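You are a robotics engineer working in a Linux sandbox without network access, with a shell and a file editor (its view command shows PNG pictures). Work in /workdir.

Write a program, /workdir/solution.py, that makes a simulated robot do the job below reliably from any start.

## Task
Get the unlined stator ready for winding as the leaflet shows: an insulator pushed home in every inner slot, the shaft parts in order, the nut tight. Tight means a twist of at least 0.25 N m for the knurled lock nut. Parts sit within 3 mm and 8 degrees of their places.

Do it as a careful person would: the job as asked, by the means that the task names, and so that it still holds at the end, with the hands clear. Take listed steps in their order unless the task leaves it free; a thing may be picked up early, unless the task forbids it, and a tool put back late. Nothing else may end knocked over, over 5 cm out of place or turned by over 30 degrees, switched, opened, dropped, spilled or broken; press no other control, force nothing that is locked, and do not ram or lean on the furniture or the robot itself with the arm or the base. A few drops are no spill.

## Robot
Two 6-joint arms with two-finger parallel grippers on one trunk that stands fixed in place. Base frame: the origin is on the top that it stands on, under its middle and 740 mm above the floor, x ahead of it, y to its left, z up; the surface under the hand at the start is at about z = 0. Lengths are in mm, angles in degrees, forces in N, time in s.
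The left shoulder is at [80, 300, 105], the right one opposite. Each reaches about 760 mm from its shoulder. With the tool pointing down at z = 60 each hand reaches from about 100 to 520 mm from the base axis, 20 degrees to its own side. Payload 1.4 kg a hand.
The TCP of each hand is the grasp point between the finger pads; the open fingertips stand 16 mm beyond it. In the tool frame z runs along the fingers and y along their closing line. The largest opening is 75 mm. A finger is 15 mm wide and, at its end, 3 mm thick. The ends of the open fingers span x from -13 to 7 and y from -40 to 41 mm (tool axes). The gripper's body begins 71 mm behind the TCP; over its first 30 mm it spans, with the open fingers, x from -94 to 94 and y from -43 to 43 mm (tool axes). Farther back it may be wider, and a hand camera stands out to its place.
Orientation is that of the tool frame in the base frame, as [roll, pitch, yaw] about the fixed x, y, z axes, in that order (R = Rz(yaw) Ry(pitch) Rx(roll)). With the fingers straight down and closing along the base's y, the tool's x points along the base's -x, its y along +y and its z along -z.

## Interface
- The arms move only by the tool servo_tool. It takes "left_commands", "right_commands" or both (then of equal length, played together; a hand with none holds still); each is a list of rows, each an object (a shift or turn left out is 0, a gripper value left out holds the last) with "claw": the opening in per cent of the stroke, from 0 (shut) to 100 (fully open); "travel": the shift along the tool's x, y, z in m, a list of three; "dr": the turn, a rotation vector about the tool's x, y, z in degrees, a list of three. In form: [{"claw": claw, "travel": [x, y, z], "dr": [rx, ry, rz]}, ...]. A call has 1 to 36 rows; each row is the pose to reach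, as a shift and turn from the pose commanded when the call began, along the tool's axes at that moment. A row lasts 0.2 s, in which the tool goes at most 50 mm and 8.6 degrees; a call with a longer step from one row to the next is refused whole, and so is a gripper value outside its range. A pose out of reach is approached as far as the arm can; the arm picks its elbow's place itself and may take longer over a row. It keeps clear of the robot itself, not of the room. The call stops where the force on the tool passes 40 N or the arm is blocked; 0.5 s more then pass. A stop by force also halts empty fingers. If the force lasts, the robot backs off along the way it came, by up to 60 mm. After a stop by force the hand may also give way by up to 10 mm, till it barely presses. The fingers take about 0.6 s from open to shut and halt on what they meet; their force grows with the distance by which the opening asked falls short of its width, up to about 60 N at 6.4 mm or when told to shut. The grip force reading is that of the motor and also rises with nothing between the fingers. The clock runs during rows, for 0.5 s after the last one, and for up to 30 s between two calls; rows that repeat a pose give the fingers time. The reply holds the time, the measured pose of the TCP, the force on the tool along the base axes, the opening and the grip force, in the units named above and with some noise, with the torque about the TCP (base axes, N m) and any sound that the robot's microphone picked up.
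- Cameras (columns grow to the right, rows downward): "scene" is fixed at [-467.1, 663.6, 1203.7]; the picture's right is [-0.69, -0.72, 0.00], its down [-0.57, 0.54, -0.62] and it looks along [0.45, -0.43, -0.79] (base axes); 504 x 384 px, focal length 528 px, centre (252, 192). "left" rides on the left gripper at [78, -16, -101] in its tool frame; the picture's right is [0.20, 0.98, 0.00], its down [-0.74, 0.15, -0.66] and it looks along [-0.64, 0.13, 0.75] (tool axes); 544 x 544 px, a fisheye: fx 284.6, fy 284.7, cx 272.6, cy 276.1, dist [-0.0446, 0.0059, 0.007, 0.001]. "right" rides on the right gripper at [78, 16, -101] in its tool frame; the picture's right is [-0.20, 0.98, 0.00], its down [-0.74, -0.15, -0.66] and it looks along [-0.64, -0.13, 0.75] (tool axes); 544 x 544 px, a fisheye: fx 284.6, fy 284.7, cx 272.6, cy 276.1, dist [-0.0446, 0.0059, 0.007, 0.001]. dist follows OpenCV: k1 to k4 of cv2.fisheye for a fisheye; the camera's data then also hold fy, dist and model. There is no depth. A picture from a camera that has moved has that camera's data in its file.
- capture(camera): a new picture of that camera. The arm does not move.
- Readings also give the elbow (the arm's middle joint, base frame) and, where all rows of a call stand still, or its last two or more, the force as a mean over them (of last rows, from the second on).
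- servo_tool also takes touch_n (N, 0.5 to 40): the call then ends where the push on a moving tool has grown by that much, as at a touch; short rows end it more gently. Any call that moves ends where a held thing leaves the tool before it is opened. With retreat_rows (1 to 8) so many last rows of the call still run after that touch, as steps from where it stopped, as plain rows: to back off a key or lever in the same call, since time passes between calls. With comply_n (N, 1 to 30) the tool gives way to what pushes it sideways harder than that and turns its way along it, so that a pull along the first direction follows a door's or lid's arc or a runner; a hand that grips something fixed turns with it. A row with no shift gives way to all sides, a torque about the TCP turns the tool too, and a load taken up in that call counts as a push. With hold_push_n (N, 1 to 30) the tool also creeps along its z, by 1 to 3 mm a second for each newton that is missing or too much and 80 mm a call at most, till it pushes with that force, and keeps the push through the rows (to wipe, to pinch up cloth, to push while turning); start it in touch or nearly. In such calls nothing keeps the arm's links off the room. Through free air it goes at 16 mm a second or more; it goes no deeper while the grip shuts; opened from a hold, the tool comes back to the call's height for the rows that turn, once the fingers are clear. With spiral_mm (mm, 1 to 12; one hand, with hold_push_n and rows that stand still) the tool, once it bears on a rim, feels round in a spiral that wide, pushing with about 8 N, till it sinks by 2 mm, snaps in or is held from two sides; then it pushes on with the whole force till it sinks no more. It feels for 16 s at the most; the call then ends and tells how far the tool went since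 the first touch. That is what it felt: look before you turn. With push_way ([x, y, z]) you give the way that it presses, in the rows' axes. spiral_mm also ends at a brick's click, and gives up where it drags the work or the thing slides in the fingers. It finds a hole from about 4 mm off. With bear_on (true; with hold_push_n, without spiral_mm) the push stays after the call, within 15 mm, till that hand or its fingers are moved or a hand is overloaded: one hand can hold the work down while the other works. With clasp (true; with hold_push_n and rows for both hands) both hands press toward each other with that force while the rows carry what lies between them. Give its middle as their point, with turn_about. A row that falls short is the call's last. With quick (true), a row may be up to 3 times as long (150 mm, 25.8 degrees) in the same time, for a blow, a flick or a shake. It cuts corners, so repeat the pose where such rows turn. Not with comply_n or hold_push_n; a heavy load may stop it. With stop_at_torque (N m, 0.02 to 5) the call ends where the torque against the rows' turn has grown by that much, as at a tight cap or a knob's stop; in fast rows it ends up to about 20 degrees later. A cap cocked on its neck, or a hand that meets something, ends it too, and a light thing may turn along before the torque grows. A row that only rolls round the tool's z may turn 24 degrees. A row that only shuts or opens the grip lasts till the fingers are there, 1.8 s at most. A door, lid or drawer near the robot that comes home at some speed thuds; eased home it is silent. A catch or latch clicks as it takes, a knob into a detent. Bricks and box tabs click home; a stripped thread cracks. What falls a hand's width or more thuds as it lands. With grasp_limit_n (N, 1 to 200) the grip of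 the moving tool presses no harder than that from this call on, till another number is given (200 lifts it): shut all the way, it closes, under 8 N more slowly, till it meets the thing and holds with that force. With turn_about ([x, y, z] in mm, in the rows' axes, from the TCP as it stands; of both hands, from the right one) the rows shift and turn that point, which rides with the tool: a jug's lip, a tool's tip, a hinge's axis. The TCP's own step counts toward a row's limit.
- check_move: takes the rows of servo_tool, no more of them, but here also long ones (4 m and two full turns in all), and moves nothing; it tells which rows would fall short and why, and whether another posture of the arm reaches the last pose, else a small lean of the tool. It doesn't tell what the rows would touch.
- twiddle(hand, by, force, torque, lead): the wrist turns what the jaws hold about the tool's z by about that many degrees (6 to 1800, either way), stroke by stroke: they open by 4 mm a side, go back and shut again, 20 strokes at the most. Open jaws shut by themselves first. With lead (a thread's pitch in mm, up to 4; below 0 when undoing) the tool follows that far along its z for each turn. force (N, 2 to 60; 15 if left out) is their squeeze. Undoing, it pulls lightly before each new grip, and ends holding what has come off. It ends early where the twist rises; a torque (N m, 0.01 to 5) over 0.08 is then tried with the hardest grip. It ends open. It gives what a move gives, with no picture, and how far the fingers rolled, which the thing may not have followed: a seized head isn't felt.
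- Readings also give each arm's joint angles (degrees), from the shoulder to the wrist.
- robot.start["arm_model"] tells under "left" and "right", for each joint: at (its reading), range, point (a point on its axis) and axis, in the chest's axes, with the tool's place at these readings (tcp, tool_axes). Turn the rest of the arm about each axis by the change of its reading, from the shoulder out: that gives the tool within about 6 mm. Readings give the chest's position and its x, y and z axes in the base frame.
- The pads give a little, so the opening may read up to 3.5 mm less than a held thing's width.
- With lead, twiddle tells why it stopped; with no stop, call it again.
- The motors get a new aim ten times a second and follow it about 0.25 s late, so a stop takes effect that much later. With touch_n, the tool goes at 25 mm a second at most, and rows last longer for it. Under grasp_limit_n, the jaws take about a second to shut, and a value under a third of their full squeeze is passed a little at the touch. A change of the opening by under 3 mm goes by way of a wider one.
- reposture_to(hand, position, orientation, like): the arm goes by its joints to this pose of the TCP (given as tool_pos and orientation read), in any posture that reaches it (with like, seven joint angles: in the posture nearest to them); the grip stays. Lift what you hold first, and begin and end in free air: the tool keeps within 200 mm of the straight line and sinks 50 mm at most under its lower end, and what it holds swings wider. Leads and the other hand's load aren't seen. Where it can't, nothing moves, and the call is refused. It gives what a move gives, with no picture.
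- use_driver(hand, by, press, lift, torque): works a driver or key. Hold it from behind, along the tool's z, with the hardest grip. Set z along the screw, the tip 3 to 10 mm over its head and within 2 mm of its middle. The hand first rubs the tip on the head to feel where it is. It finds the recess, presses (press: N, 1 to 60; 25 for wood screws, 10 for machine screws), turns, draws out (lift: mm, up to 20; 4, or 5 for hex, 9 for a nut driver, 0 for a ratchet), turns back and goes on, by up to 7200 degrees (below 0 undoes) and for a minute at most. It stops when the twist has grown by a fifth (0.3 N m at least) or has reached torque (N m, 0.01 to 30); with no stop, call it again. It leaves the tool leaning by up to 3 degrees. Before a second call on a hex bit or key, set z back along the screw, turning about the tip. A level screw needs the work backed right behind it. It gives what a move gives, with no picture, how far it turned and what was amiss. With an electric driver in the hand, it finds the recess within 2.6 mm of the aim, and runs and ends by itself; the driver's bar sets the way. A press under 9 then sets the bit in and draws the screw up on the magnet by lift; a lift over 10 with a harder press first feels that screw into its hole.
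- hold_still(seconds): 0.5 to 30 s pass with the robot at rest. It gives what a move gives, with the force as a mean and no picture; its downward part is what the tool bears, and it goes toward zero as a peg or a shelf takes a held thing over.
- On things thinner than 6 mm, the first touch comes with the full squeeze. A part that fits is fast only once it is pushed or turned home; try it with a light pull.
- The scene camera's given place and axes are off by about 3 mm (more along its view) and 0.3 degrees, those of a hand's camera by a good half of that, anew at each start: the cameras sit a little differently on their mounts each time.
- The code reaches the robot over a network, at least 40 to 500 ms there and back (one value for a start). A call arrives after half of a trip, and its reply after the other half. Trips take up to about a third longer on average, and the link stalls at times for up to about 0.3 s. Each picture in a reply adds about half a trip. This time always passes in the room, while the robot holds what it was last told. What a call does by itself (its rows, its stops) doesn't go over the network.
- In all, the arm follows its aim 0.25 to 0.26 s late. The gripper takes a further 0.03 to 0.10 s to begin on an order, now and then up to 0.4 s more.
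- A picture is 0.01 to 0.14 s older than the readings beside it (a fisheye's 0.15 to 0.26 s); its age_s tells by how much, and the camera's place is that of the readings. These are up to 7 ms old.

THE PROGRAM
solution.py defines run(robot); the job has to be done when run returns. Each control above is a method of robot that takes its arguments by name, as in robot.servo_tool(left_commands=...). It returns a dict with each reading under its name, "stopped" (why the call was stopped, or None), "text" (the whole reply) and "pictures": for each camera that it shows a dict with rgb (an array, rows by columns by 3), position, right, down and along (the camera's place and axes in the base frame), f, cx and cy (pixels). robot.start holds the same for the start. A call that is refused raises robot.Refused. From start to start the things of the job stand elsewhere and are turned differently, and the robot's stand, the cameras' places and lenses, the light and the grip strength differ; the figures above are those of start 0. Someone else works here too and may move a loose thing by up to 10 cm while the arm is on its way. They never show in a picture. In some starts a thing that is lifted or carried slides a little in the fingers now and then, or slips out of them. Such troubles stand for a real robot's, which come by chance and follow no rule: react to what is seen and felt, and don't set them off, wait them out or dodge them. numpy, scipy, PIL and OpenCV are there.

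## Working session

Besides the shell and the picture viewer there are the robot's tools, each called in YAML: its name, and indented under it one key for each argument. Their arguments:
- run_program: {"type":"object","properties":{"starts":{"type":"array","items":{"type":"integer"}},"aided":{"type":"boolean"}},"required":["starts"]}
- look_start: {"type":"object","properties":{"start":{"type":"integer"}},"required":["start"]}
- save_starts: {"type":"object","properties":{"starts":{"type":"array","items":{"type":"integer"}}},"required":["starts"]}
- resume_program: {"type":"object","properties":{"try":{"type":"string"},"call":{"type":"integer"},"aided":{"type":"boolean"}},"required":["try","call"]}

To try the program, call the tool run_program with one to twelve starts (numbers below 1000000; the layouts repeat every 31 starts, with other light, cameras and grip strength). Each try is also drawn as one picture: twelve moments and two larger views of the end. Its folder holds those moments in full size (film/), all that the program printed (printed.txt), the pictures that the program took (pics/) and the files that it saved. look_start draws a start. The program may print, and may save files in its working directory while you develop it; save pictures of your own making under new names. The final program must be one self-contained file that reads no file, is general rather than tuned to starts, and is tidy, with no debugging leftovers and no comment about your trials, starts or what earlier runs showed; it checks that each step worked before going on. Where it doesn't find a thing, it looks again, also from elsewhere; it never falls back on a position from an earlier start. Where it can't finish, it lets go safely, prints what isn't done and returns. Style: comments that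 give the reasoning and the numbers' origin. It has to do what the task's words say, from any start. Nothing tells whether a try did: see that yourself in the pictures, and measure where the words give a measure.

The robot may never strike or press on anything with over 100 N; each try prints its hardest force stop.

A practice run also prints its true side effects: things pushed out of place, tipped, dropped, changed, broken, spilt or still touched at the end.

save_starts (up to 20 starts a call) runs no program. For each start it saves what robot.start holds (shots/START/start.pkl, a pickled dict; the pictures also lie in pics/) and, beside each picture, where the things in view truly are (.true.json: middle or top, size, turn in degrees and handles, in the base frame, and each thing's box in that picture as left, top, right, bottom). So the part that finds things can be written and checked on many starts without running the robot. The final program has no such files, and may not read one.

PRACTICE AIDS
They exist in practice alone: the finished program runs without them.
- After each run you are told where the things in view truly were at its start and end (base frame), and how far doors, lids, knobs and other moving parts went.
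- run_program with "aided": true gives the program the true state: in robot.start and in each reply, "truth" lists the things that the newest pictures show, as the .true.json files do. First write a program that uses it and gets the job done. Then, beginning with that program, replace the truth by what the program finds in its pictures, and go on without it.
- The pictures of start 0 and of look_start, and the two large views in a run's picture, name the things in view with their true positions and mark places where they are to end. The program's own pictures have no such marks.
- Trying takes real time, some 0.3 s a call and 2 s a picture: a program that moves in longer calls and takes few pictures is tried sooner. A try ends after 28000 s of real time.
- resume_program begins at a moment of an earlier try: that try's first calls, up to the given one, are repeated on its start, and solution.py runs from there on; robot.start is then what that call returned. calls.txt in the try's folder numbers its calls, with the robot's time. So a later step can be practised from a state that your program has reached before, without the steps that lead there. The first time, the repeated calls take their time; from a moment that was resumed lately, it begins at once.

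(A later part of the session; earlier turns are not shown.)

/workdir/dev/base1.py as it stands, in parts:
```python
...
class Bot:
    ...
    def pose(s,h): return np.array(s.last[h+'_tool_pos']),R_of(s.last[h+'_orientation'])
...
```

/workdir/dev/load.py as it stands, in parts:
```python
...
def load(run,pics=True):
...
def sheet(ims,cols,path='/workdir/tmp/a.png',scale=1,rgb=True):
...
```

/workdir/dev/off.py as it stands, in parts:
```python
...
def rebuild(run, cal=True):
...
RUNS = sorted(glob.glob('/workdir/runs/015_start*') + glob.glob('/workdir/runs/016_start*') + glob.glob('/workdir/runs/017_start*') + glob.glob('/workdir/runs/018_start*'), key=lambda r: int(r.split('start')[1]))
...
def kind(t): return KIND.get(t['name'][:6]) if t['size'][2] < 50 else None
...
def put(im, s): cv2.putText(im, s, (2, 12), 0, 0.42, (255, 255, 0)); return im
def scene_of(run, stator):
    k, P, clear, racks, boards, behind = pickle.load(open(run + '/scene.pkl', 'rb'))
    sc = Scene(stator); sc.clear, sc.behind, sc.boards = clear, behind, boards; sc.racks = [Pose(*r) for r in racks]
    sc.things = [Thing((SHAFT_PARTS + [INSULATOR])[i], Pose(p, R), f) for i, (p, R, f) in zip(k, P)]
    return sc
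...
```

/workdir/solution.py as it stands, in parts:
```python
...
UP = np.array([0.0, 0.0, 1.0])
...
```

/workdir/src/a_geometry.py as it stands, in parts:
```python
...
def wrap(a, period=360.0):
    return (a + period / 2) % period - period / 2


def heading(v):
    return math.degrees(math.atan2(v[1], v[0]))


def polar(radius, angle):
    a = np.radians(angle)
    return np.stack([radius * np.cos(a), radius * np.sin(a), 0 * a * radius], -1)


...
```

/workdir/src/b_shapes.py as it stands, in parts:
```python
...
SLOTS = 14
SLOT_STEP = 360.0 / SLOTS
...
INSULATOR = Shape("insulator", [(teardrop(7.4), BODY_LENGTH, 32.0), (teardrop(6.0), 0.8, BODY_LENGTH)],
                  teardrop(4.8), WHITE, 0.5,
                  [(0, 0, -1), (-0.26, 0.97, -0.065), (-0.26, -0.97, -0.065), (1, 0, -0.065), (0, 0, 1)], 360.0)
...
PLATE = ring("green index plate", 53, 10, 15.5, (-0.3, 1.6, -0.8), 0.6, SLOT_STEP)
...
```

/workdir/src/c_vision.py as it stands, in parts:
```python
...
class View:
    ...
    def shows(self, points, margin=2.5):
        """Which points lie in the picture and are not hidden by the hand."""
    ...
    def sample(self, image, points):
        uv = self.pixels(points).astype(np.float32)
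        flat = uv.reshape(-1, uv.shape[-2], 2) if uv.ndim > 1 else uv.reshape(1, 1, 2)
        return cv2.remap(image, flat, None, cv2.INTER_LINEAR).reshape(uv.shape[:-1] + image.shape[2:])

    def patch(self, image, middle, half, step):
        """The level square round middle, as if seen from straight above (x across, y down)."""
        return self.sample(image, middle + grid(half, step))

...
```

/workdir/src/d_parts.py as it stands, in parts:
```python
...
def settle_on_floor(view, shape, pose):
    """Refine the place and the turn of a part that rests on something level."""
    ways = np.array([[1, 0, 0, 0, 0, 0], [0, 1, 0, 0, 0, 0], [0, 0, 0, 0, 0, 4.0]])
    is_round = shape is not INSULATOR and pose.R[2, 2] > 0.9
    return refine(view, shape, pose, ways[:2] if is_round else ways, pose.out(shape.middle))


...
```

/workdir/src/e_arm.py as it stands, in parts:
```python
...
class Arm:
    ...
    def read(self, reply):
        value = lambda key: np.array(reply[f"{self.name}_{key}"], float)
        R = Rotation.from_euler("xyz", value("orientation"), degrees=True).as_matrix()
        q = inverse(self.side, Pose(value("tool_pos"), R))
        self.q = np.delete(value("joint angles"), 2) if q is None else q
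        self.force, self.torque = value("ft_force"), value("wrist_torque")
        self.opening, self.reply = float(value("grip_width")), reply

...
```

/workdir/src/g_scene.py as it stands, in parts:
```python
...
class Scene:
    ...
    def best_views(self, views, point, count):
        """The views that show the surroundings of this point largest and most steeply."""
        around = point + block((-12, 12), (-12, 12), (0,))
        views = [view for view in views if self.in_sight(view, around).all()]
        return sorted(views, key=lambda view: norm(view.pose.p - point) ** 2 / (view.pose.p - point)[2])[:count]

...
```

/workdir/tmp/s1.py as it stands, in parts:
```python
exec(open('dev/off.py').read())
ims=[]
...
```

```bash
cd /workdir && cat dev/hooks.py dev/common.py dev/exp8.py dev/exp9.py dev/load.py; cat tmp/g1.txt tmp/g2.txt
```

```text
# ---- development only ----
import pickle as _pickle, time as _time
np.set_printoptions(suppress=True, precision=2, linewidth=170)
class _Spy:
    def __init__(s, robot):
        s._r = robot; s.start = robot.start; s.Refused = robot.Refused; s.log = []; s.n = 0; s.f = open('log.pkl', 'wb'); s.tag = ''
        s._dump(dict(call='start', n=0, reply=s._strip(robot.start)))
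    def _strip(s, r):
        r = dict(r)
        if 'pictures' in r: r['pictures'] = {c: dict(p, rgb=cv2.imencode('.jpg', p['rgb'][:, :, ::-1], [cv2.IMWRITE_JPEG_QUALITY, 98, cv2.IMWRITE_JPEG_SAMPLING_FACTOR, cv2.IMWRITE_JPEG_SAMPLING_FACTOR_444])[1]) for c, p in r['pictures'].items()}
        return r
    def _dump(s, e): _pickle.dump(e, s.f); s.f.flush()
    def note(s, **kw): s._dump(dict(call='note', n=s.n, **kw))
    def __getattr__(s, name):
        f = getattr(s._r, name)
        def g(**kw):
            t = _time.time(); r = f(**kw); s.n += 1; s.last = r
            s._dump(dict(call=name, n=s.n, args=kw, reply=s._strip(r), real=_time.time() - t, tag=s.tag))
            return r
        return g
def tool_R(yaw, pitch=0, roll=0): return rot_z(yaw) @ rot_y(-pitch) @ rot_x(roll) @ DOWN
def bearing(arm, p): return heading(np.asarray(p) - shoulder(arm.side))
def jgo(arm, angles, rest=0, **kw):
    a0 = arm.angles; angles = np.array(angles, float)
    assert arm.room(angles) > 0, angles
    for n in range(1, 200):
        P = [forward(arm.side, a0 + (angles - a0) * i / n) for i in range(n + 1)]
        if all(a.apart(b)[0] < 40 and a.apart(b)[1] < 7.5 for a, b in zip(P, P[1:])): break
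    return arm.follow([a0 + (angles - a0) * (i + 1) / n for i in range(n)], rest, **kw)
def lgo(arm, goal, step=30, rest=0, **kw):
    path = arm.line(arm.tool, goal, step)
    assert min(arm.room(a) for a in path) > 0, path
    return arm.follow(path, rest, **kw)
def say(arm, tag, goal=None):
    t = arm.tool
    print(tag, 't', arm.reply['time'], 'p', t.p, *(('err', t.p - goal.p, to_rotvec(t.R @ goal.R.T)) if goal else ()), 'F', arm.force, 'w', arm.opening, 'c-q', arm.command - arm.q, arm.reply['stopped'] or '')
PARK = np.array([-25, -5, 88, 82, 90, 0.])
def raise_arms(arms):
    for a in arms:
        p = a.tool.p
        a.follow(a.line(a.tool, Pose([p[0] - 10, p[1], 148], DOWN), 30) + a.line(Pose([p[0] - 10, p[1], 148], DOWN), Pose([p[0] - 20, p[1], 205], tool_R(0, 18)), 30))
def stator_views(arm, stator):
    out = []
    for yaw, pitch, roll in ((0, 22, 0), (80, 20, 10), (-80, 20, -10), (0, 35, 0), (-60, 15, 10), (60, 15, -10)):
        b = bearing(arm, stator.p)
        R = rot_z(b) @ rot_y(-pitch) @ rot_x(roll) @ rot_z(yaw) @ DOWN
        for d in (135, 125, 115):
            P = Pose(stator.p + 80 * UP - R @ [35, 0, d], R)
            if arm.room(arm.solve(P)) > 1 and P.p[2] > 188: out.append(arm.solve(P)); break
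    return out
def quick_cal(arms, use, centre):
    stator = None; S = []
    for a in use:
        for ang in stator_views(a, Pose(centre)):
            jgo(a, ang, 2); v = a.look(); st = search_stator(v, stator)
            if st is None: print('no stator'); continue
            stator = st; S.append(Sighting(v, stator))
            if len(S) in (1, 3): stator = calibrate(arms, stator, S)
        jgo(a, PARK)
    stator = calibrate(arms, stator, S)
    print('stator', stator.p, heading(stator.R[:, 0]), len(S))
    for a in use: print(a.errors.reshape(4, 6))
    return stator, S
def fine(arm, goal, back, tol=0.5, tries=5, step=4, trim=0.0):
    trim = np.zeros(6) + trim
    for i in range(tries):
        above = goal.moved(back)
        a = arm.solve(above)
        pre = a + [1.0, 0, 0, 0, 1.5, 2.0]
        arm.follow(arm.line(arm.tool, above, 15)[:-1] + [pre, pre] + arm.line(above, goal, step), 2, trim=trim)
        e = arm.solve(goal) - arm.angles
        if VERB: print('  fine', i, arm.tool.p - goal.p, e)
        if norm(arm.tool.p - goal.p) < tol: break
        trim += e * (1 if i == 0 else 0.6)
    return trim
def restore(robot, run):
    arms = [Arm(robot, 'left'), Arm(robot, 'right')]
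    E, p, R = _pickle.load(open(f'/workdir/runs/{run}/cal.pkl', 'rb'))
    for a, e in zip(arms, E): a.errors = e
    return arms, Pose(p, R)
def grasp_in_part(flip, lean, off=0, depth=3.5):
    R = rot_z(180 * flip + off) @ rot_y(-lean) @ DOWN
    return Pose([0, 0, 32 - depth] - R @ [-3, 0, 11], R)
def truths(robot, near):
    e = robot.last
    return [(t['centre'], t['yaw'], t['tilt']) for t in e.get('truth', []) if norm(np.array(t['centre'][:2]) - near[:2]) < 25]
def brief(arm):
    print('   >>', ' | '.join(l for l in arm.reply['text'].split('\n') if not l.startswith(('left_', 'right_', 'chest', 'time', 'left joints', 'right joints'))))
STIFF = np.radians([80, 80, 80, 10, 10, 10.])
def give(arm, ang, point, F, M=(0, 0, 0)):
    _, P, A = chain(arm.side, ang)
    return (np.cross(A, (point - P) / 1000) @ F + A @ M) / STIFF
def pressed(arm, poses, G, forces, trim, rest=1):
    cmds = []; last = arm.angles
    for P, F in zip(poses, forces):
        ang = arm.solve(P * G); assert arm.room(ang) > 0, ang
        a = ang + give(arm, ang, P.out([-5, 0, 0]), np.array(F[:3], float), F[3:] if len(F) > 3 else (0, 0, 0))
        cmds.append(a)
    return arm.follow(cmds, rest, trim=trim)
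VERB = False
def run(robot):
    robot = _Spy(robot)
    (L, R), stator = restore(robot, '009_start1'); L.claw = 0
    def look(tag):
        robot.tag = tag; v = L.look(); robot.note(tag=tag, cam=(v.pose.p, v.pose.R), tool=(L.tool.p, L.tool.R), op=L.opening); print('   truth', truths(robot, L.tool.p)); return v
    G = grasp_in_part(0, 10)
    slot0 = stator * Pose([0, 0, 0], rot_z(SLOT_STEP / 2)) * Pose([50.1, 0, CORE_TOP - 1.0])
    def rel(): 
        P = slot0.inv() * L.tool * G.inv(); return np.r_[P.p, to_rotvec(P.R)]
    def tilted(slot, b, s, d):   # tip at s outward of its place, d under the face
        tip = np.array([-14.8, 0, 0]); Rr = rot_y(-b)
        return slot * Pose(tip + [s, 0, -d] - Rr @ tip, Rr)
    trim = 0
    for dx, dy, dyaw in [(-3,0,5),(-3,0,-7),(-3,0,-1)]:
        slot = slot0 * Pose([dx, dy, 0], rot_z(dyaw)); inw = -slot.R[:, 0]; b = 11
        lgo(L, (slot * G).moved(12 * UP), 6, trim=trim)
        trim = fine(L, tilted(slot, b, 6, -2) * G, 10 * UP, 0.8, 3, trim=trim); a = rel()
        pressed(L, [tilted(slot, b, 6, d) for d in (0, 2, 2.5)] + [tilted(slot, b, s, 3) for s in (4, 2, 0.5, 0.5)] + [tilted(slot, bb, 0.3, 3) for bb in (8, 5, 2, 0, 0)], G, [0 * UP, 0 * UP, -1 * UP] + [-1 * UP + f * inw for f in (0.3, 0.6, 1, 1.5)] + [-2 * UP + 1.0 * inw] * 5, trim); r3 = rel()
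        print((dx, dy, dyaw), 'hover', a, '\n   up', r3)
        pressed(L, [tilted(slot * Pose([0, 0, 0], rot_z(y)), 0, 0, 6) for y in (0, 2, 4, 6, 4, 2, 0, -2, -4, -6, -4, -2, 0)], G, [-2 * UP] * 13, trim); print('   wiggle', rel())
        pressed(L, [tilted(slot, 0, 0, d) for d in (8, 10)], G, [-1 * UP] * 4, trim); print('   down', rel()); look('down')
        if dyaw != -1: lgo(L, L.tool.moved(16 * UP), 4, trim=trim)
    pressed(L, [tilted(slot, 0, 0, 12)], G, [0 * UP], trim); print('   relax', rel())
    L.grip(22, 2); print(rel()); brief(L); look('released')
    lgo(L, L.tool.moved(25 * UP), 8, trim=trim, rest=2); look('above')
    L.grip(3, 2); print('n', robot.n)
    G = Pose([-7, 0, 32] - G.R @ [-1, 0, 16], G.R)
    trim = fine(L, tilted(slot, 0, 0, 6) * G, 10 * UP, 0.8, 3, trim=trim)
    for d, f in ((9, 0), (12, 0), (15, 0), (18, 0), (21, 0), (21, 2), (21, 4), (21, 7), (21, 10), (21, 15), (21, 20), (21, 0)):
        pressed(L, [tilted(slot, 0, 0, d)], G, [-f * UP], trim); print(d, f, rel(), L.force); brief(L)
        if f in (4, 20): look('push')
    lgo(L, L.tool.moved(25 * UP), 8, trim=trim, rest=2); L.grip(75, 2); look('above')
    for ang in stator_views(L, stator)[1:3]:
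        jgo(L, ang, 2); look('far')
SURVEY = [(0,0,85,80,90,0),(40,0,85,80,90,0),(62,0,85,84,85,85),(25,10,75,84,85,85),(-15,10,75,84,85,85),(-55,10,75,84,85,85),
(-85,-12,96,84,90,-85),(-45,-12,96,84,90,-85),(-5,-12,96,84,90,-85),(35,-12,96,84,90,-85),(70,-12,96,84,90,-85),(15,-25,108,86,90,0),(-50,-10,92,84,90,0)]
PARK = np.array([-60, -10, 92, 82, 90, 0.])
def sviews(arm, c):
    out = []; b = heading(c - shoulder(arm.side))
    for yaw, roll, least in ((-80,-10,20),(-60,12,15),(0,0,40),(0,0,18),(60,-12,15),(80,10,20)):
        for pitch, d in itertools.product(range(least, 61, 6), range(125, 300, 20)):
            R = rot_z(b) @ rot_y(-pitch) @ rot_x(roll) @ rot_z(yaw) @ DOWN
            P = Pose(c + 80 * UP - R @ [25, 0, d], R); q = arm.solve(P)
            if P.p[2] > 200 and arm.room(q) > 3 and d < 125 + 4 * (pitch - least + 1): out.append(q); break
    return out
def run(robot):
    robot = _Spy(robot)
    L, R = arms = [Arm(robot, 'left'), Arm(robot, 'right')]
    raise_arms(arms); jgo(R, PARK)
    stator = None; S = []
    def look(a, ang):
        nonlocal stator
        jgo(a, ang, 2); v = a.look(); robot.note(stance=(a.name, v.stance.q, v.stance.way), command=a.command)
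        st = search_stator(v, stator)
        if st is not None: stator = st; S.append(Sighting(v, stator))
        return st is not None
    for a in arms:
        print(a.name, [int(look(a, np.array(q, float))) for q in SURVEY]); jgo(a, PARK)
    stator = calibrate(arms, stator, S)
    for a in arms:
        print(a.name, [int(look(a, q)) for q in sviews(a, stator.p)]); jgo(a, PARK)
        stator = calibrate(arms, stator, S)
    print('stator', stator.p, heading(stator.R[:, 0]), len(S))
    _pickle.dump(([a.errors for a in arms], stator.p, stator.R), open('cal.pkl', 'wb'))
import pickle,cv2,numpy as np,glob
np.set_printoptions(suppress=True, precision=2, linewidth=170)
def load(run,pics=True):
    if not isinstance(run,str): run=glob.glob('/workdir/runs/%03d_*'%run)[0]
    out=[];f=open(run+'/log.pkl','rb')
    while True:
        try: e=pickle.load(f)
        except EOFError: break
        if pics:
          for c,p in e.get('reply',{}).get('pictures',{}).items(): p['rgb']=np.ascontiguousarray(cv2.imdecode(p['rgb'],1)[:,:,::-1])
        out.append(e)
    return out
def sheet(ims,cols,path='/workdir/tmp/a.png',scale=1,rgb=True):
    ims=[cv2.resize(i,None,fx=scale,fy=scale,interpolation=cv2.INTER_AREA if scale<1 else cv2.INTER_CUBIC) if scale!=1 else i for i in ims]
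    ims=[np.dstack([i]*3) if i.ndim==2 else i for i in ims]
    H=max(i.shape[0] for i in ims);W=max(i.shape[1] for i in ims)
    ims=[np.pad(np.clip(i,0,255).astype(np.uint8),((0,H-i.shape[0]),(0,W-i.shape[1]),(0,0))) for i in ims]
    while len(ims)%cols: ims.append(ims[0]*0)
    im=np.vstack([np.hstack(ims[i:i+cols]) for i in range(0,len(ims),cols)])
    cv2.imwrite(path,im[:,:,::-1] if rgb else im)
_start0
  6s 20 iL0/0>s2 c0.2 | iL0/0>s8 c0.2 | iL0/0>s9 c0.2 | iL0/0>s10 c0.2 | iL-13/0>s3 c0.5 | iL0/10>s12 c0.0 | iL0/10>s13 c0.3 | iL0/0>s1 c1.1 | iL0/0>s0 c0.2 | iL0/10>s11 c0.6 | iL180/34>s6 c0.5 | iL180/34>s5 c0.5 | iL13/0>s7 c1.5 | iL-167/0>bench(68,114,up) c0.5 | iL180/34>s4 c0.5 | rL0/20>shaft[5] c0.2 | bL0/28>shaft[5] c0.3 | gL0/20>shaft[5] c0.2 | bL0/28>shaft[5] c0.3 | lR0/28>shaft[4] c0.3
_start3
  13s 18 iL0/0>s2 c0.2 | iL0/0>s10 c0.2 | iL0/0>s11 c0.2 | iL0/0>s1 c0.2 | iL0/0>s3 c0.2 | iL0/0>s12 c0.2 | iL0/0>s9 c0.4 | iL13/0>s8 c0.5 | iL0/10>s13 c0.0 | iL13/0>s0 c0.8 | iL180/34>s7 c0.5 | iL180/34>s4 c0.5 | STUCK insulator [(array([177., 246.,  16.]), np.True_), (array([  77., -153.,   16.]), np.True_)] | rL0/20>shaft[5] c0.2 | bL0/28>shaft[5] c0.3 | gL0/20>shaft[5] c0.2 | bL0/28>shaft[5] c0.3 | lL0/20>shaft[5] c0.2
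_start5
  20s 27 iL180/34>s5 c0.5 | iR0/10>s0 c0.0 | iR0/0>s11 c1.2 | iR0/0>s6 c0.2 | iR180/34>s7 c0.5 | iR180/34>s8 c0.8 | iR0/10>s13 c1.2 | iL180/34>s4 c1.7 | iL0/0>bench(72,-116,up) c0.2 | iR0/10>s1 c0.0 | iL0/34>bench(80,120,up) c0.5 | iR0/10>s3 c0.0 | iL0/10>bench(72,-116,up) c0.0 | iR0/10>s2 c0.0 | iR15/86>bench(371,-444,lying) c1.3 | iR-74/86>bench(119,-3,lying) c0.5 | iR0/86>bench(59,-129,lying) c0.5 | iR-74/44>bench(157,-568,up) c0.5 | iR180/34>s9 c0.5 | iR-74/44>bench(157,-568,up) c0.5 | iR180/34>s10 c0.5 | STUCK insulator [(array([  68., -116.,   11.]), np.False_)] | rR0/28>shaft[5] c0.3 | bR0/28>shaft[5] c0.3 | gR0/20>shaft[4] c0.2 | bR0/28>shaft[5] c0.3 | lR0/28>shaft[5] c0.3
_start7
  15s 25 iL0/0>s2 c0.2 | iL0/0>s8 c0.2 | iL0/0>s1 c0.2 | iL0/0>s7 c0.4 | iL-13/0>s9 c0.5 | iL13/0>s0 c0.8 | iL0/10>s13 c1.1 | iR180/34>s10 c0.8 | iR0/10>bench(96,-108,up) c0.9 | iL0/10>s12 c0.0 | iR90/0>bench(92,-112,up) c0.5 | iL0/10>s11 c0.0 | iR0/10>bench(100,102,up) c0.3 | iL180/34>s6 c0.5 | iR0/34>bench(93,43,up) c0.8 | iL180/34>s5 c0.5 | iR180/10>bench(87,-108,up) c0.0 | iL180/34>s4 c0.5 NOROUTE1 NOROUTE2 | STUCK insulator [(array([161., 290.,  16.]), np.True_)] | rL0/20>shaft[5] c0.2 | bL0/28>shaft[5] c0.3 | gL0/0>bench(104,100,up) c1.3 | gL0/20>shaft[5] c0.2 | bL0/20>shaft[5] c0.2 | lR0/36>shaft[5] c0.5
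_start1
  14s 26 iL0/0>s2 c0.2 | iL0/0>s7 c0.2 | iL0/0>s8 c0.2 | iL0/0>s1 c0.2 | iL0/10>s13 c0.0 | iL180/34>s6 c1.5 | iR180/34>s11 c0.5 | iR0/10>bench(116,92,up) c0.0 | iL0/10>s0 c0.0 | iR0/10>bench(116,92,up) c0.9 | iL0/10>s12 c0.0 | iR-13/10>bench(116,92,up) c0.6 | iL0/10>s10 c0.0 | iL-90/0>bench(116,92,up) c1.8 | iL0/10>s9 c0.0 | iR13/34>bench(96,4,up) c0.7 | iL180/34>s5 c0.5 | iL180/10>bench(115,94,up) c0.2 | iL180/34>s4 c0.5 | iR0/10>bench(108,94,up) c0.0 | iL180/34>s3 c0.5 | rL0/20>shaft[5] c0.2 | bL0/28>shaft[5] c0.3 | gL0/20>shaft[5] c0.2 | bR0/28>shaft[5] c0.3 | lR0/28>shaft[5] c0.3
_start4
  17s 18 iL0/0>s1 c0.2 | iL0/0>s9 c0.2 | iL0/0>s0 c0.2 | iL0/0>s13 c0.2 | iL0/0>s8 c0.2 | iL-13/0>s10 c0.5 | iL-13/0>s2 c0.5 | iL0/0>s11 c1.1 | iL0/0>s12 c0.4 | iL180/34>s6 c0.5 | iL180/34>s3 c0.5 | iL13/0>s7 c1.8 | STUCK insulator [(array([203., -30.,   6.]), np.False_), (array([ 309., -184.,   26.]), np.True_)] | rL0/20>shaft[4] c0.2 | bL0/28>shaft[4] c0.3 | gL0/20>shaft[5] c0.2 | bL0/20>shaft[4] c0.2 | lL0/28>shaft[5] c0.3
_start6
  14s 25 iR-13/0>s12 c0.5 | iR13/0>s5 c0.5 | iR0/10>s0 c0.0 | iR0/0>s6 c1.2 | iR0/0>s11 c0.2 | iR180/34>s8 c0.5 | iR180/34>s7 c1.2 | iL180/34>s4 c1.5 | iL0/10>bench(92,112,up) c0.0 | iR0/10>s13 c0.0 | iL-90/34>bench(88,116,up) c1.2 NOROUTE2 | iR0/10>s1 c0.0 | iL0/10>bench(92,112,up) c0.0 | iR0/10>s3 c0.0 | iL0/10>bench(92,112,up) c0.0 | iR0/10>s2 c0.0 | iR-90/0>bench(161,-7,up) c1.0 | iR180/34>s9 c0.5 | STUCK insulator [(array([ 155., -303.,   28.]), np.True_)] | rL0/0>bench(88,112,up) c0.7 | rR0/20>shaft[5] c0.2 | bL0/28>shaft[3] c0.3 | gR0/20>shaft[5] c0.2 | bR0/20>shaft[4] c0.2 | lR0/20>shaft[5] c0.2
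_start8
  12s 21 iL0/10>s0 c0.0 | iL0/0>s2 c1.1 | iL0/0>s7 c0.2 | iL180/34>s5 c0.5 | iR0/0>s6 c0.2 | iR0/0>s12 c0.2 | iR13/0>s11 c0.5 | iR0/10>s13 c0.0 | iR180/34>s8 c0.5 | iR180/34>s9 c0.5 | iR180/34>s10 c0.5 | iL65/34>bench(344,209,up) c2.5 | iL180/34>s4 c0.5 | iL65/0>bench(297,476,up) c1.7 | iL180/34>s3 c0.5 | STUCK insulator [(array([185., 171.,   6.]), np.False_)] | rR0/28>shaft[5] c0.3 | bL0/28>shaft[4] c0.3 | STUCK green index plate [(array([390.,  15.,   5.]), np.True_)] | bR0/20>shaft[4] c0.2 | lR0/28>shaft[5] c0.3
```

View /workdir/start0/pics/000_scene.png

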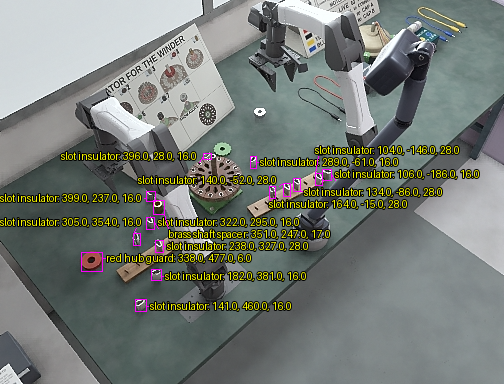

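```bash
cd /workdir && export OMP_NUM_THREADS=1 && cat > tmp/q1.py <<'EOF'
exec(open('dev/off.py').read())
ims=[]
for run in RUNS[:6]:
    arms,stator,views,truth=rebuild(run); sc=scene_of(run,stator)
    th=[t for t in sc.things if t.shape is PLATE][0]
    v=sc.best_views(views,th.middle,1)[0]
    ims.append(put(v.patch(v.rgb,th.pose.p+10*UP,36,0.3).copy(),str([t['yaw'] for t in truth if kind(t) is PLATE])))
sheet(ims,6,'tmp/a.png')
L=load('/workdir/runs/010_start1') 
print([(e['n'],e.get('tag')) for e in L if e['call']=='capture'])
print([t for t in truth if kind(t) is not INSULATOR])
EOF
python3 tmp/q1.py; ls runs; ls runs/015_start0 runs/015_start0/film | head -40
```

```text
[(3, 'above'), (6, 'open'), (8, 'shut'), (10, 'lifted'), (14, 'over'), (18, 'hover'), (20, 'down')]
[{'name': 'red hub guard', 'centre': [376.0, 56.0, 6.0], 'size': [52.0, 52.0, 12.0], 'yaw': 123.0, 'tilt': 0, 'foot_top_z': [0.0, 12.0]}, {'name': 'brass shaft spacer', 'centre': [364.0, 376.0, 17.0], 'size': [25.0, 24.0, 34.0], 'yaw': 106.0, 'tilt': 0, 'foot_top_z': [0.0, 34.0]}, {'name': 'green index plate', 'centre': [323.0, -247.0, 5.0], 'size': [54.0, 53.0, 10.0], 'yaw': 18.0, 'tilt': 0, 'foot_top_z': [0.0, 10.0]}, {'name': 'black shaft collar', 'centre': [107.0, -50.0, 10.0], 'size': [30.0, 29.0, 20.0], 'yaw': -142.0, 'tilt': 0, 'foot_top_z': [0.0, 20.0]}, {'name': 'knurled lock nut', 'centre': [359.0, -324.0, 7.0], 'size': [36.0, 34.0, 14.0], 'yaw': 151.0, 'tilt': 0, 'foot_top_z': [0.0, 14.0]}, {'name': 'black test plug', 'centre': [252.0, -499.0, 6.0], 'size': [12.0, 12.0, 52.0], 'yaw': -90.0, 'tilt': 90, 'foot_top_z': [0.0, 12.0]}, {'name': 'black test plug', 'centre': [252.0, -541.0, 6.0], 'size': [12.0, 12.0, 52.0], 'yaw': -90.0, 'tilt': 90, 'foot_top_z': [0.0, 12.0]}, {'name': 'unlined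 stator', 'centre': [285.0, -10.0, 92.0], 'size': [152.0, 152.0, 145.0], 'yaw': -90.0, 'tilt': 0, 'foot_top_z': [19.0, 164.0]}]
002_start1
004_start1
005_start1
006_start5
007_start1
008_start17
008_start2
008_start25
008_start9
009_start1
010_start1
011_start1
012_start1
013_start1
014_start1
015_start0
015_start1
015_start3
015_start4
015_start5
015_start6
015_start7
015_start8
runs/015_start0:
cal.pkl
cal2.pkl
calls.txt
film
film.png
log.pkl
pics
printed.txt
scene.pkl
solution.py

runs/015_start0/film:
00_0s.png
01_12s.png
02_17s.png
03_32s.png
04_46s.png
05_57s.png
06_64s.png
07_79s.png
08_96s.png
09_112s.png
10_118s.png
11_132s.png
```

View /workdir/tmp/a.png

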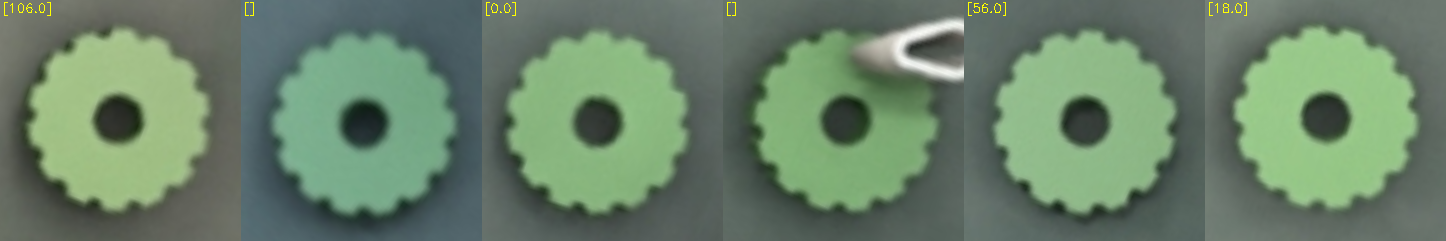

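```bash
cd /workdir && export OMP_NUM_THREADS=1 && cat >> src/d_parts.py <<'EOF'
def notch_turn(view, pose):
    """How far the plate's notches are turned from where this pose has them, and how clearly they show."""
    angles = np.arange(0, 360, SLOT_STEP / 8)
    points = pose.out(polar(np.array([[24.5], [25.5], [26.5]]), angles) + PLATE.height * UP)
    shade = -np.log(view.sample(view.rgb, points) + np.float32(12)) @ np.float32(PLATE.tint)
    teeth = (shade.mean(0) * np.exp(1j * np.radians(SLOTS * angles))).reshape(SLOTS, 8).mean(1)
    teeth = teeth[view.shows(points).all(0).reshape(SLOTS, 8).all(1)]
    if len(teeth) < 3:
        return 0.0, 0.0
    votes = (teeth / (abs(teeth) + 0.02)).mean()
    return math.degrees(np.angle(votes)) / SLOTS, abs(votes)


EOF
cat > tmp/q1.py <<'EOF'
exec(open('dev/off.py').read())
for run in RUNS:
    arms,stator,views,truth=rebuild(run); sc=scene_of(run,stator)
    th=[t for t in sc.things if t.shape is PLATE][0]
    out=[]
    for v in sc.best_views(views,th.middle,3):
        m,p=settle_on_floor(v,PLATE,th.pose); a,c=notch_turn(v,p); out.append((round(wrap(a+heading(p.R[:,0]),SLOT_STEP),1),round(c,2)))
    print(out,[round(wrap(t['yaw'],SLOT_STEP),1) for t in truth if kind(t) is PLATE],'stator',round(wrap(heading(stator.R[:,0]),SLOT_STEP),1),[round(wrap(t['yaw'],SLOT_STEP),1) for t in truth if 'stator' in t['name']])
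EOF
python3 tmp/q1.py
```

```text
[(2.9, np.float64(0.69)), (3.0, np.float64(0.67)), (3.0, np.float64(0.65))] [3.1] stator 0.3 []
[(12.8, np.float64(0.68)), (12.8, np.float64(0.71)), (12.6, np.float64(0.6))] [] stator -0.0 []
[(-0.1, np.float64(0.71)), (-0.1, np.float64(0.65)), (0.1, np.float64(0.57))] [0.0] stator 0.1 [-12.9]
[(-7.9, np.float64(0.57)), (-8.0, np.float64(0.53)), (-8.7, np.float64(0.49))] [] stator 0.1 []
[(4.4, np.float64(0.74)), (4.5, np.float64(0.7)), (4.4, np.float64(0.69))] [4.6] stator -0.1 []
[(-7.7, np.float64(0.73)), (-7.8, np.float64(0.72)), (-7.9, np.float64(0.69))] [-7.7] stator 0.0 [-12.9]
[(11.4, np.float64(0.67)), (11.2, np.float64(0.74)), (11.3, np.float64(0.64))] [10.7] stator 0.3 []
[(-6.7, np.float64(0.7)), (-6.9, np.float64(0.64)), (-6.8, np.float64(0.59))] [-6.6] stator 0.1 []
```

```bash
cd /workdir && cat tmp/leaf.py; ls pics | head; python3 - <<'EOF'
import json,glob
for f in sorted(glob.glob('/workdir/shots/0/pics/*true.json')):
    d=json.load(open(f)); print(f, str(d)[:300])
    for t in (d if isinstance(d,list) else d.get('things',[])):
        if not t['name'].startswith('slot i'): print('  ',t)
EOF
```

```text
exec(open('dev/base1.py').read())
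L,mv=pickle.load(open('runs/006_start5/log.pkl','rb'))
I=[e['pic']['rgb'][::-1,::-1,::-1] for e in L]
a=[I[14][335:465,235:365],I[10][130:350,50:270],I[11][140:360,30:250],I[16][240:460,140:360],I[12][150:370,30:250],I[9][100:320,100:320]]
a=[cv2.convertScaleAbs(cv2.resize(x,(600,600),interpolation=cv2.INTER_CUBIC),alpha=1.4) for x in a]
cv2.imwrite('tmp/a.png',np.vstack([np.hstack(a[:3]),np.hstack(a[3:])]))
/workdir/shots/0/pics/000_left.true.json {'time_s': 0.0, 'things': [{'name': 'slot insulator', 'centre': [141.0, 460.0, 16.0], 'size': [23.0, 15.0, 32.0], 'yaw': 78.0, 'tilt': 0, 'foot_top_z': [0.0, 32.0]}, {'name': 'slot insulator', 'centre': [182.0, 381.0, 16.0], 'size': [23.0, 15.0, 32.0], 'yaw': -119.0, 'tilt': 0, 'foot_top_z': [0.0, 3
   {'name': 'red hub guard', 'centre': [338.0, 477.0, 6.0], 'size': [52.0, 52.0, 12.0], 'yaw': -139.0, 'tilt': 0, 'foot_top_z': [0.0, 12.0], 'box': [435, 143, 493, 209]}
   {'name': 'brass shaft spacer', 'centre': [351.0, 247.0, 17.0], 'size': [25.0, 24.0, 34.0], 'yaw': 120.0, 'tilt': 0, 'foot_top_z': [0.0, 34.0], 'box': [191, 93, 237, 133]}
/workdir/shots/0/pics/000_right.true.json {'time_s': 0.0, 'things': [{'name': 'slot insulator', 'centre': [141.0, 460.0, 16.0], 'size': [23.0, 15.0, 32.0], 'yaw': 78.0, 'tilt': 0, 'foot_top_z': [0.0, 32.0]}, {'name': 'slot insulator', 'centre': [182.0, 381.0, 16.0], 'size': [23.0, 15.0, 32.0], 'yaw': -119.0, 'tilt': 0, 'foot_top_z': [0.0, 3
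   {'name': 'red hub guard', 'centre': [338.0, 477.0, 6.0], 'size': [52.0, 52.0, 12.0], 'yaw': -139.0, 'tilt': 0, 'foot_top_z': [0.0, 12.0]}
   {'name': 'brass shaft spacer', 'centre': [351.0, 247.0, 17.0], 'size': [25.0, 24.0, 34.0], 'yaw': 120.0, 'tilt': 0, 'foot_top_z': [0.0, 34.0]}
/workdir/shots/0/pics/000_scene.true.json {'time_s': 0.0, 'things': [{'name': 'slot insulator', 'centre': [141.0, 460.0, 16.0], 'size': [23.0, 15.0, 32.0], 'yaw': 78.0, 'tilt': 0, 'foot_top_z': [0.0, 32.0], 'box': [135, 299, 146, 311]}, {'name': 'slot insulator', 'centre': [182.0, 381.0, 16.0], 'size': [23.0, 15.0, 32.0], 'yaw': -119.0, 'ti
   {'name': 'red hub guard', 'centre': [338.0, 477.0, 6.0], 'size': [52.0, 52.0, 12.0], 'yaw': -139.0, 'tilt': 0, 'foot_top_z': [0.0, 12.0], 'box': [81, 252, 102, 271]}
   {'name': 'brass shaft spacer', 'centre': [351.0, 247.0, 17.0], 'size': [25.0, 24.0, 34.0], 'yaw': 120.0, 'tilt': 0, 'foot_top_z': [0.0, 34.0], 'box': [153, 200, 164, 214]}
```

```bash
cd /workdir && python3 tmp/leaf.py
```

```text
(no output)
```

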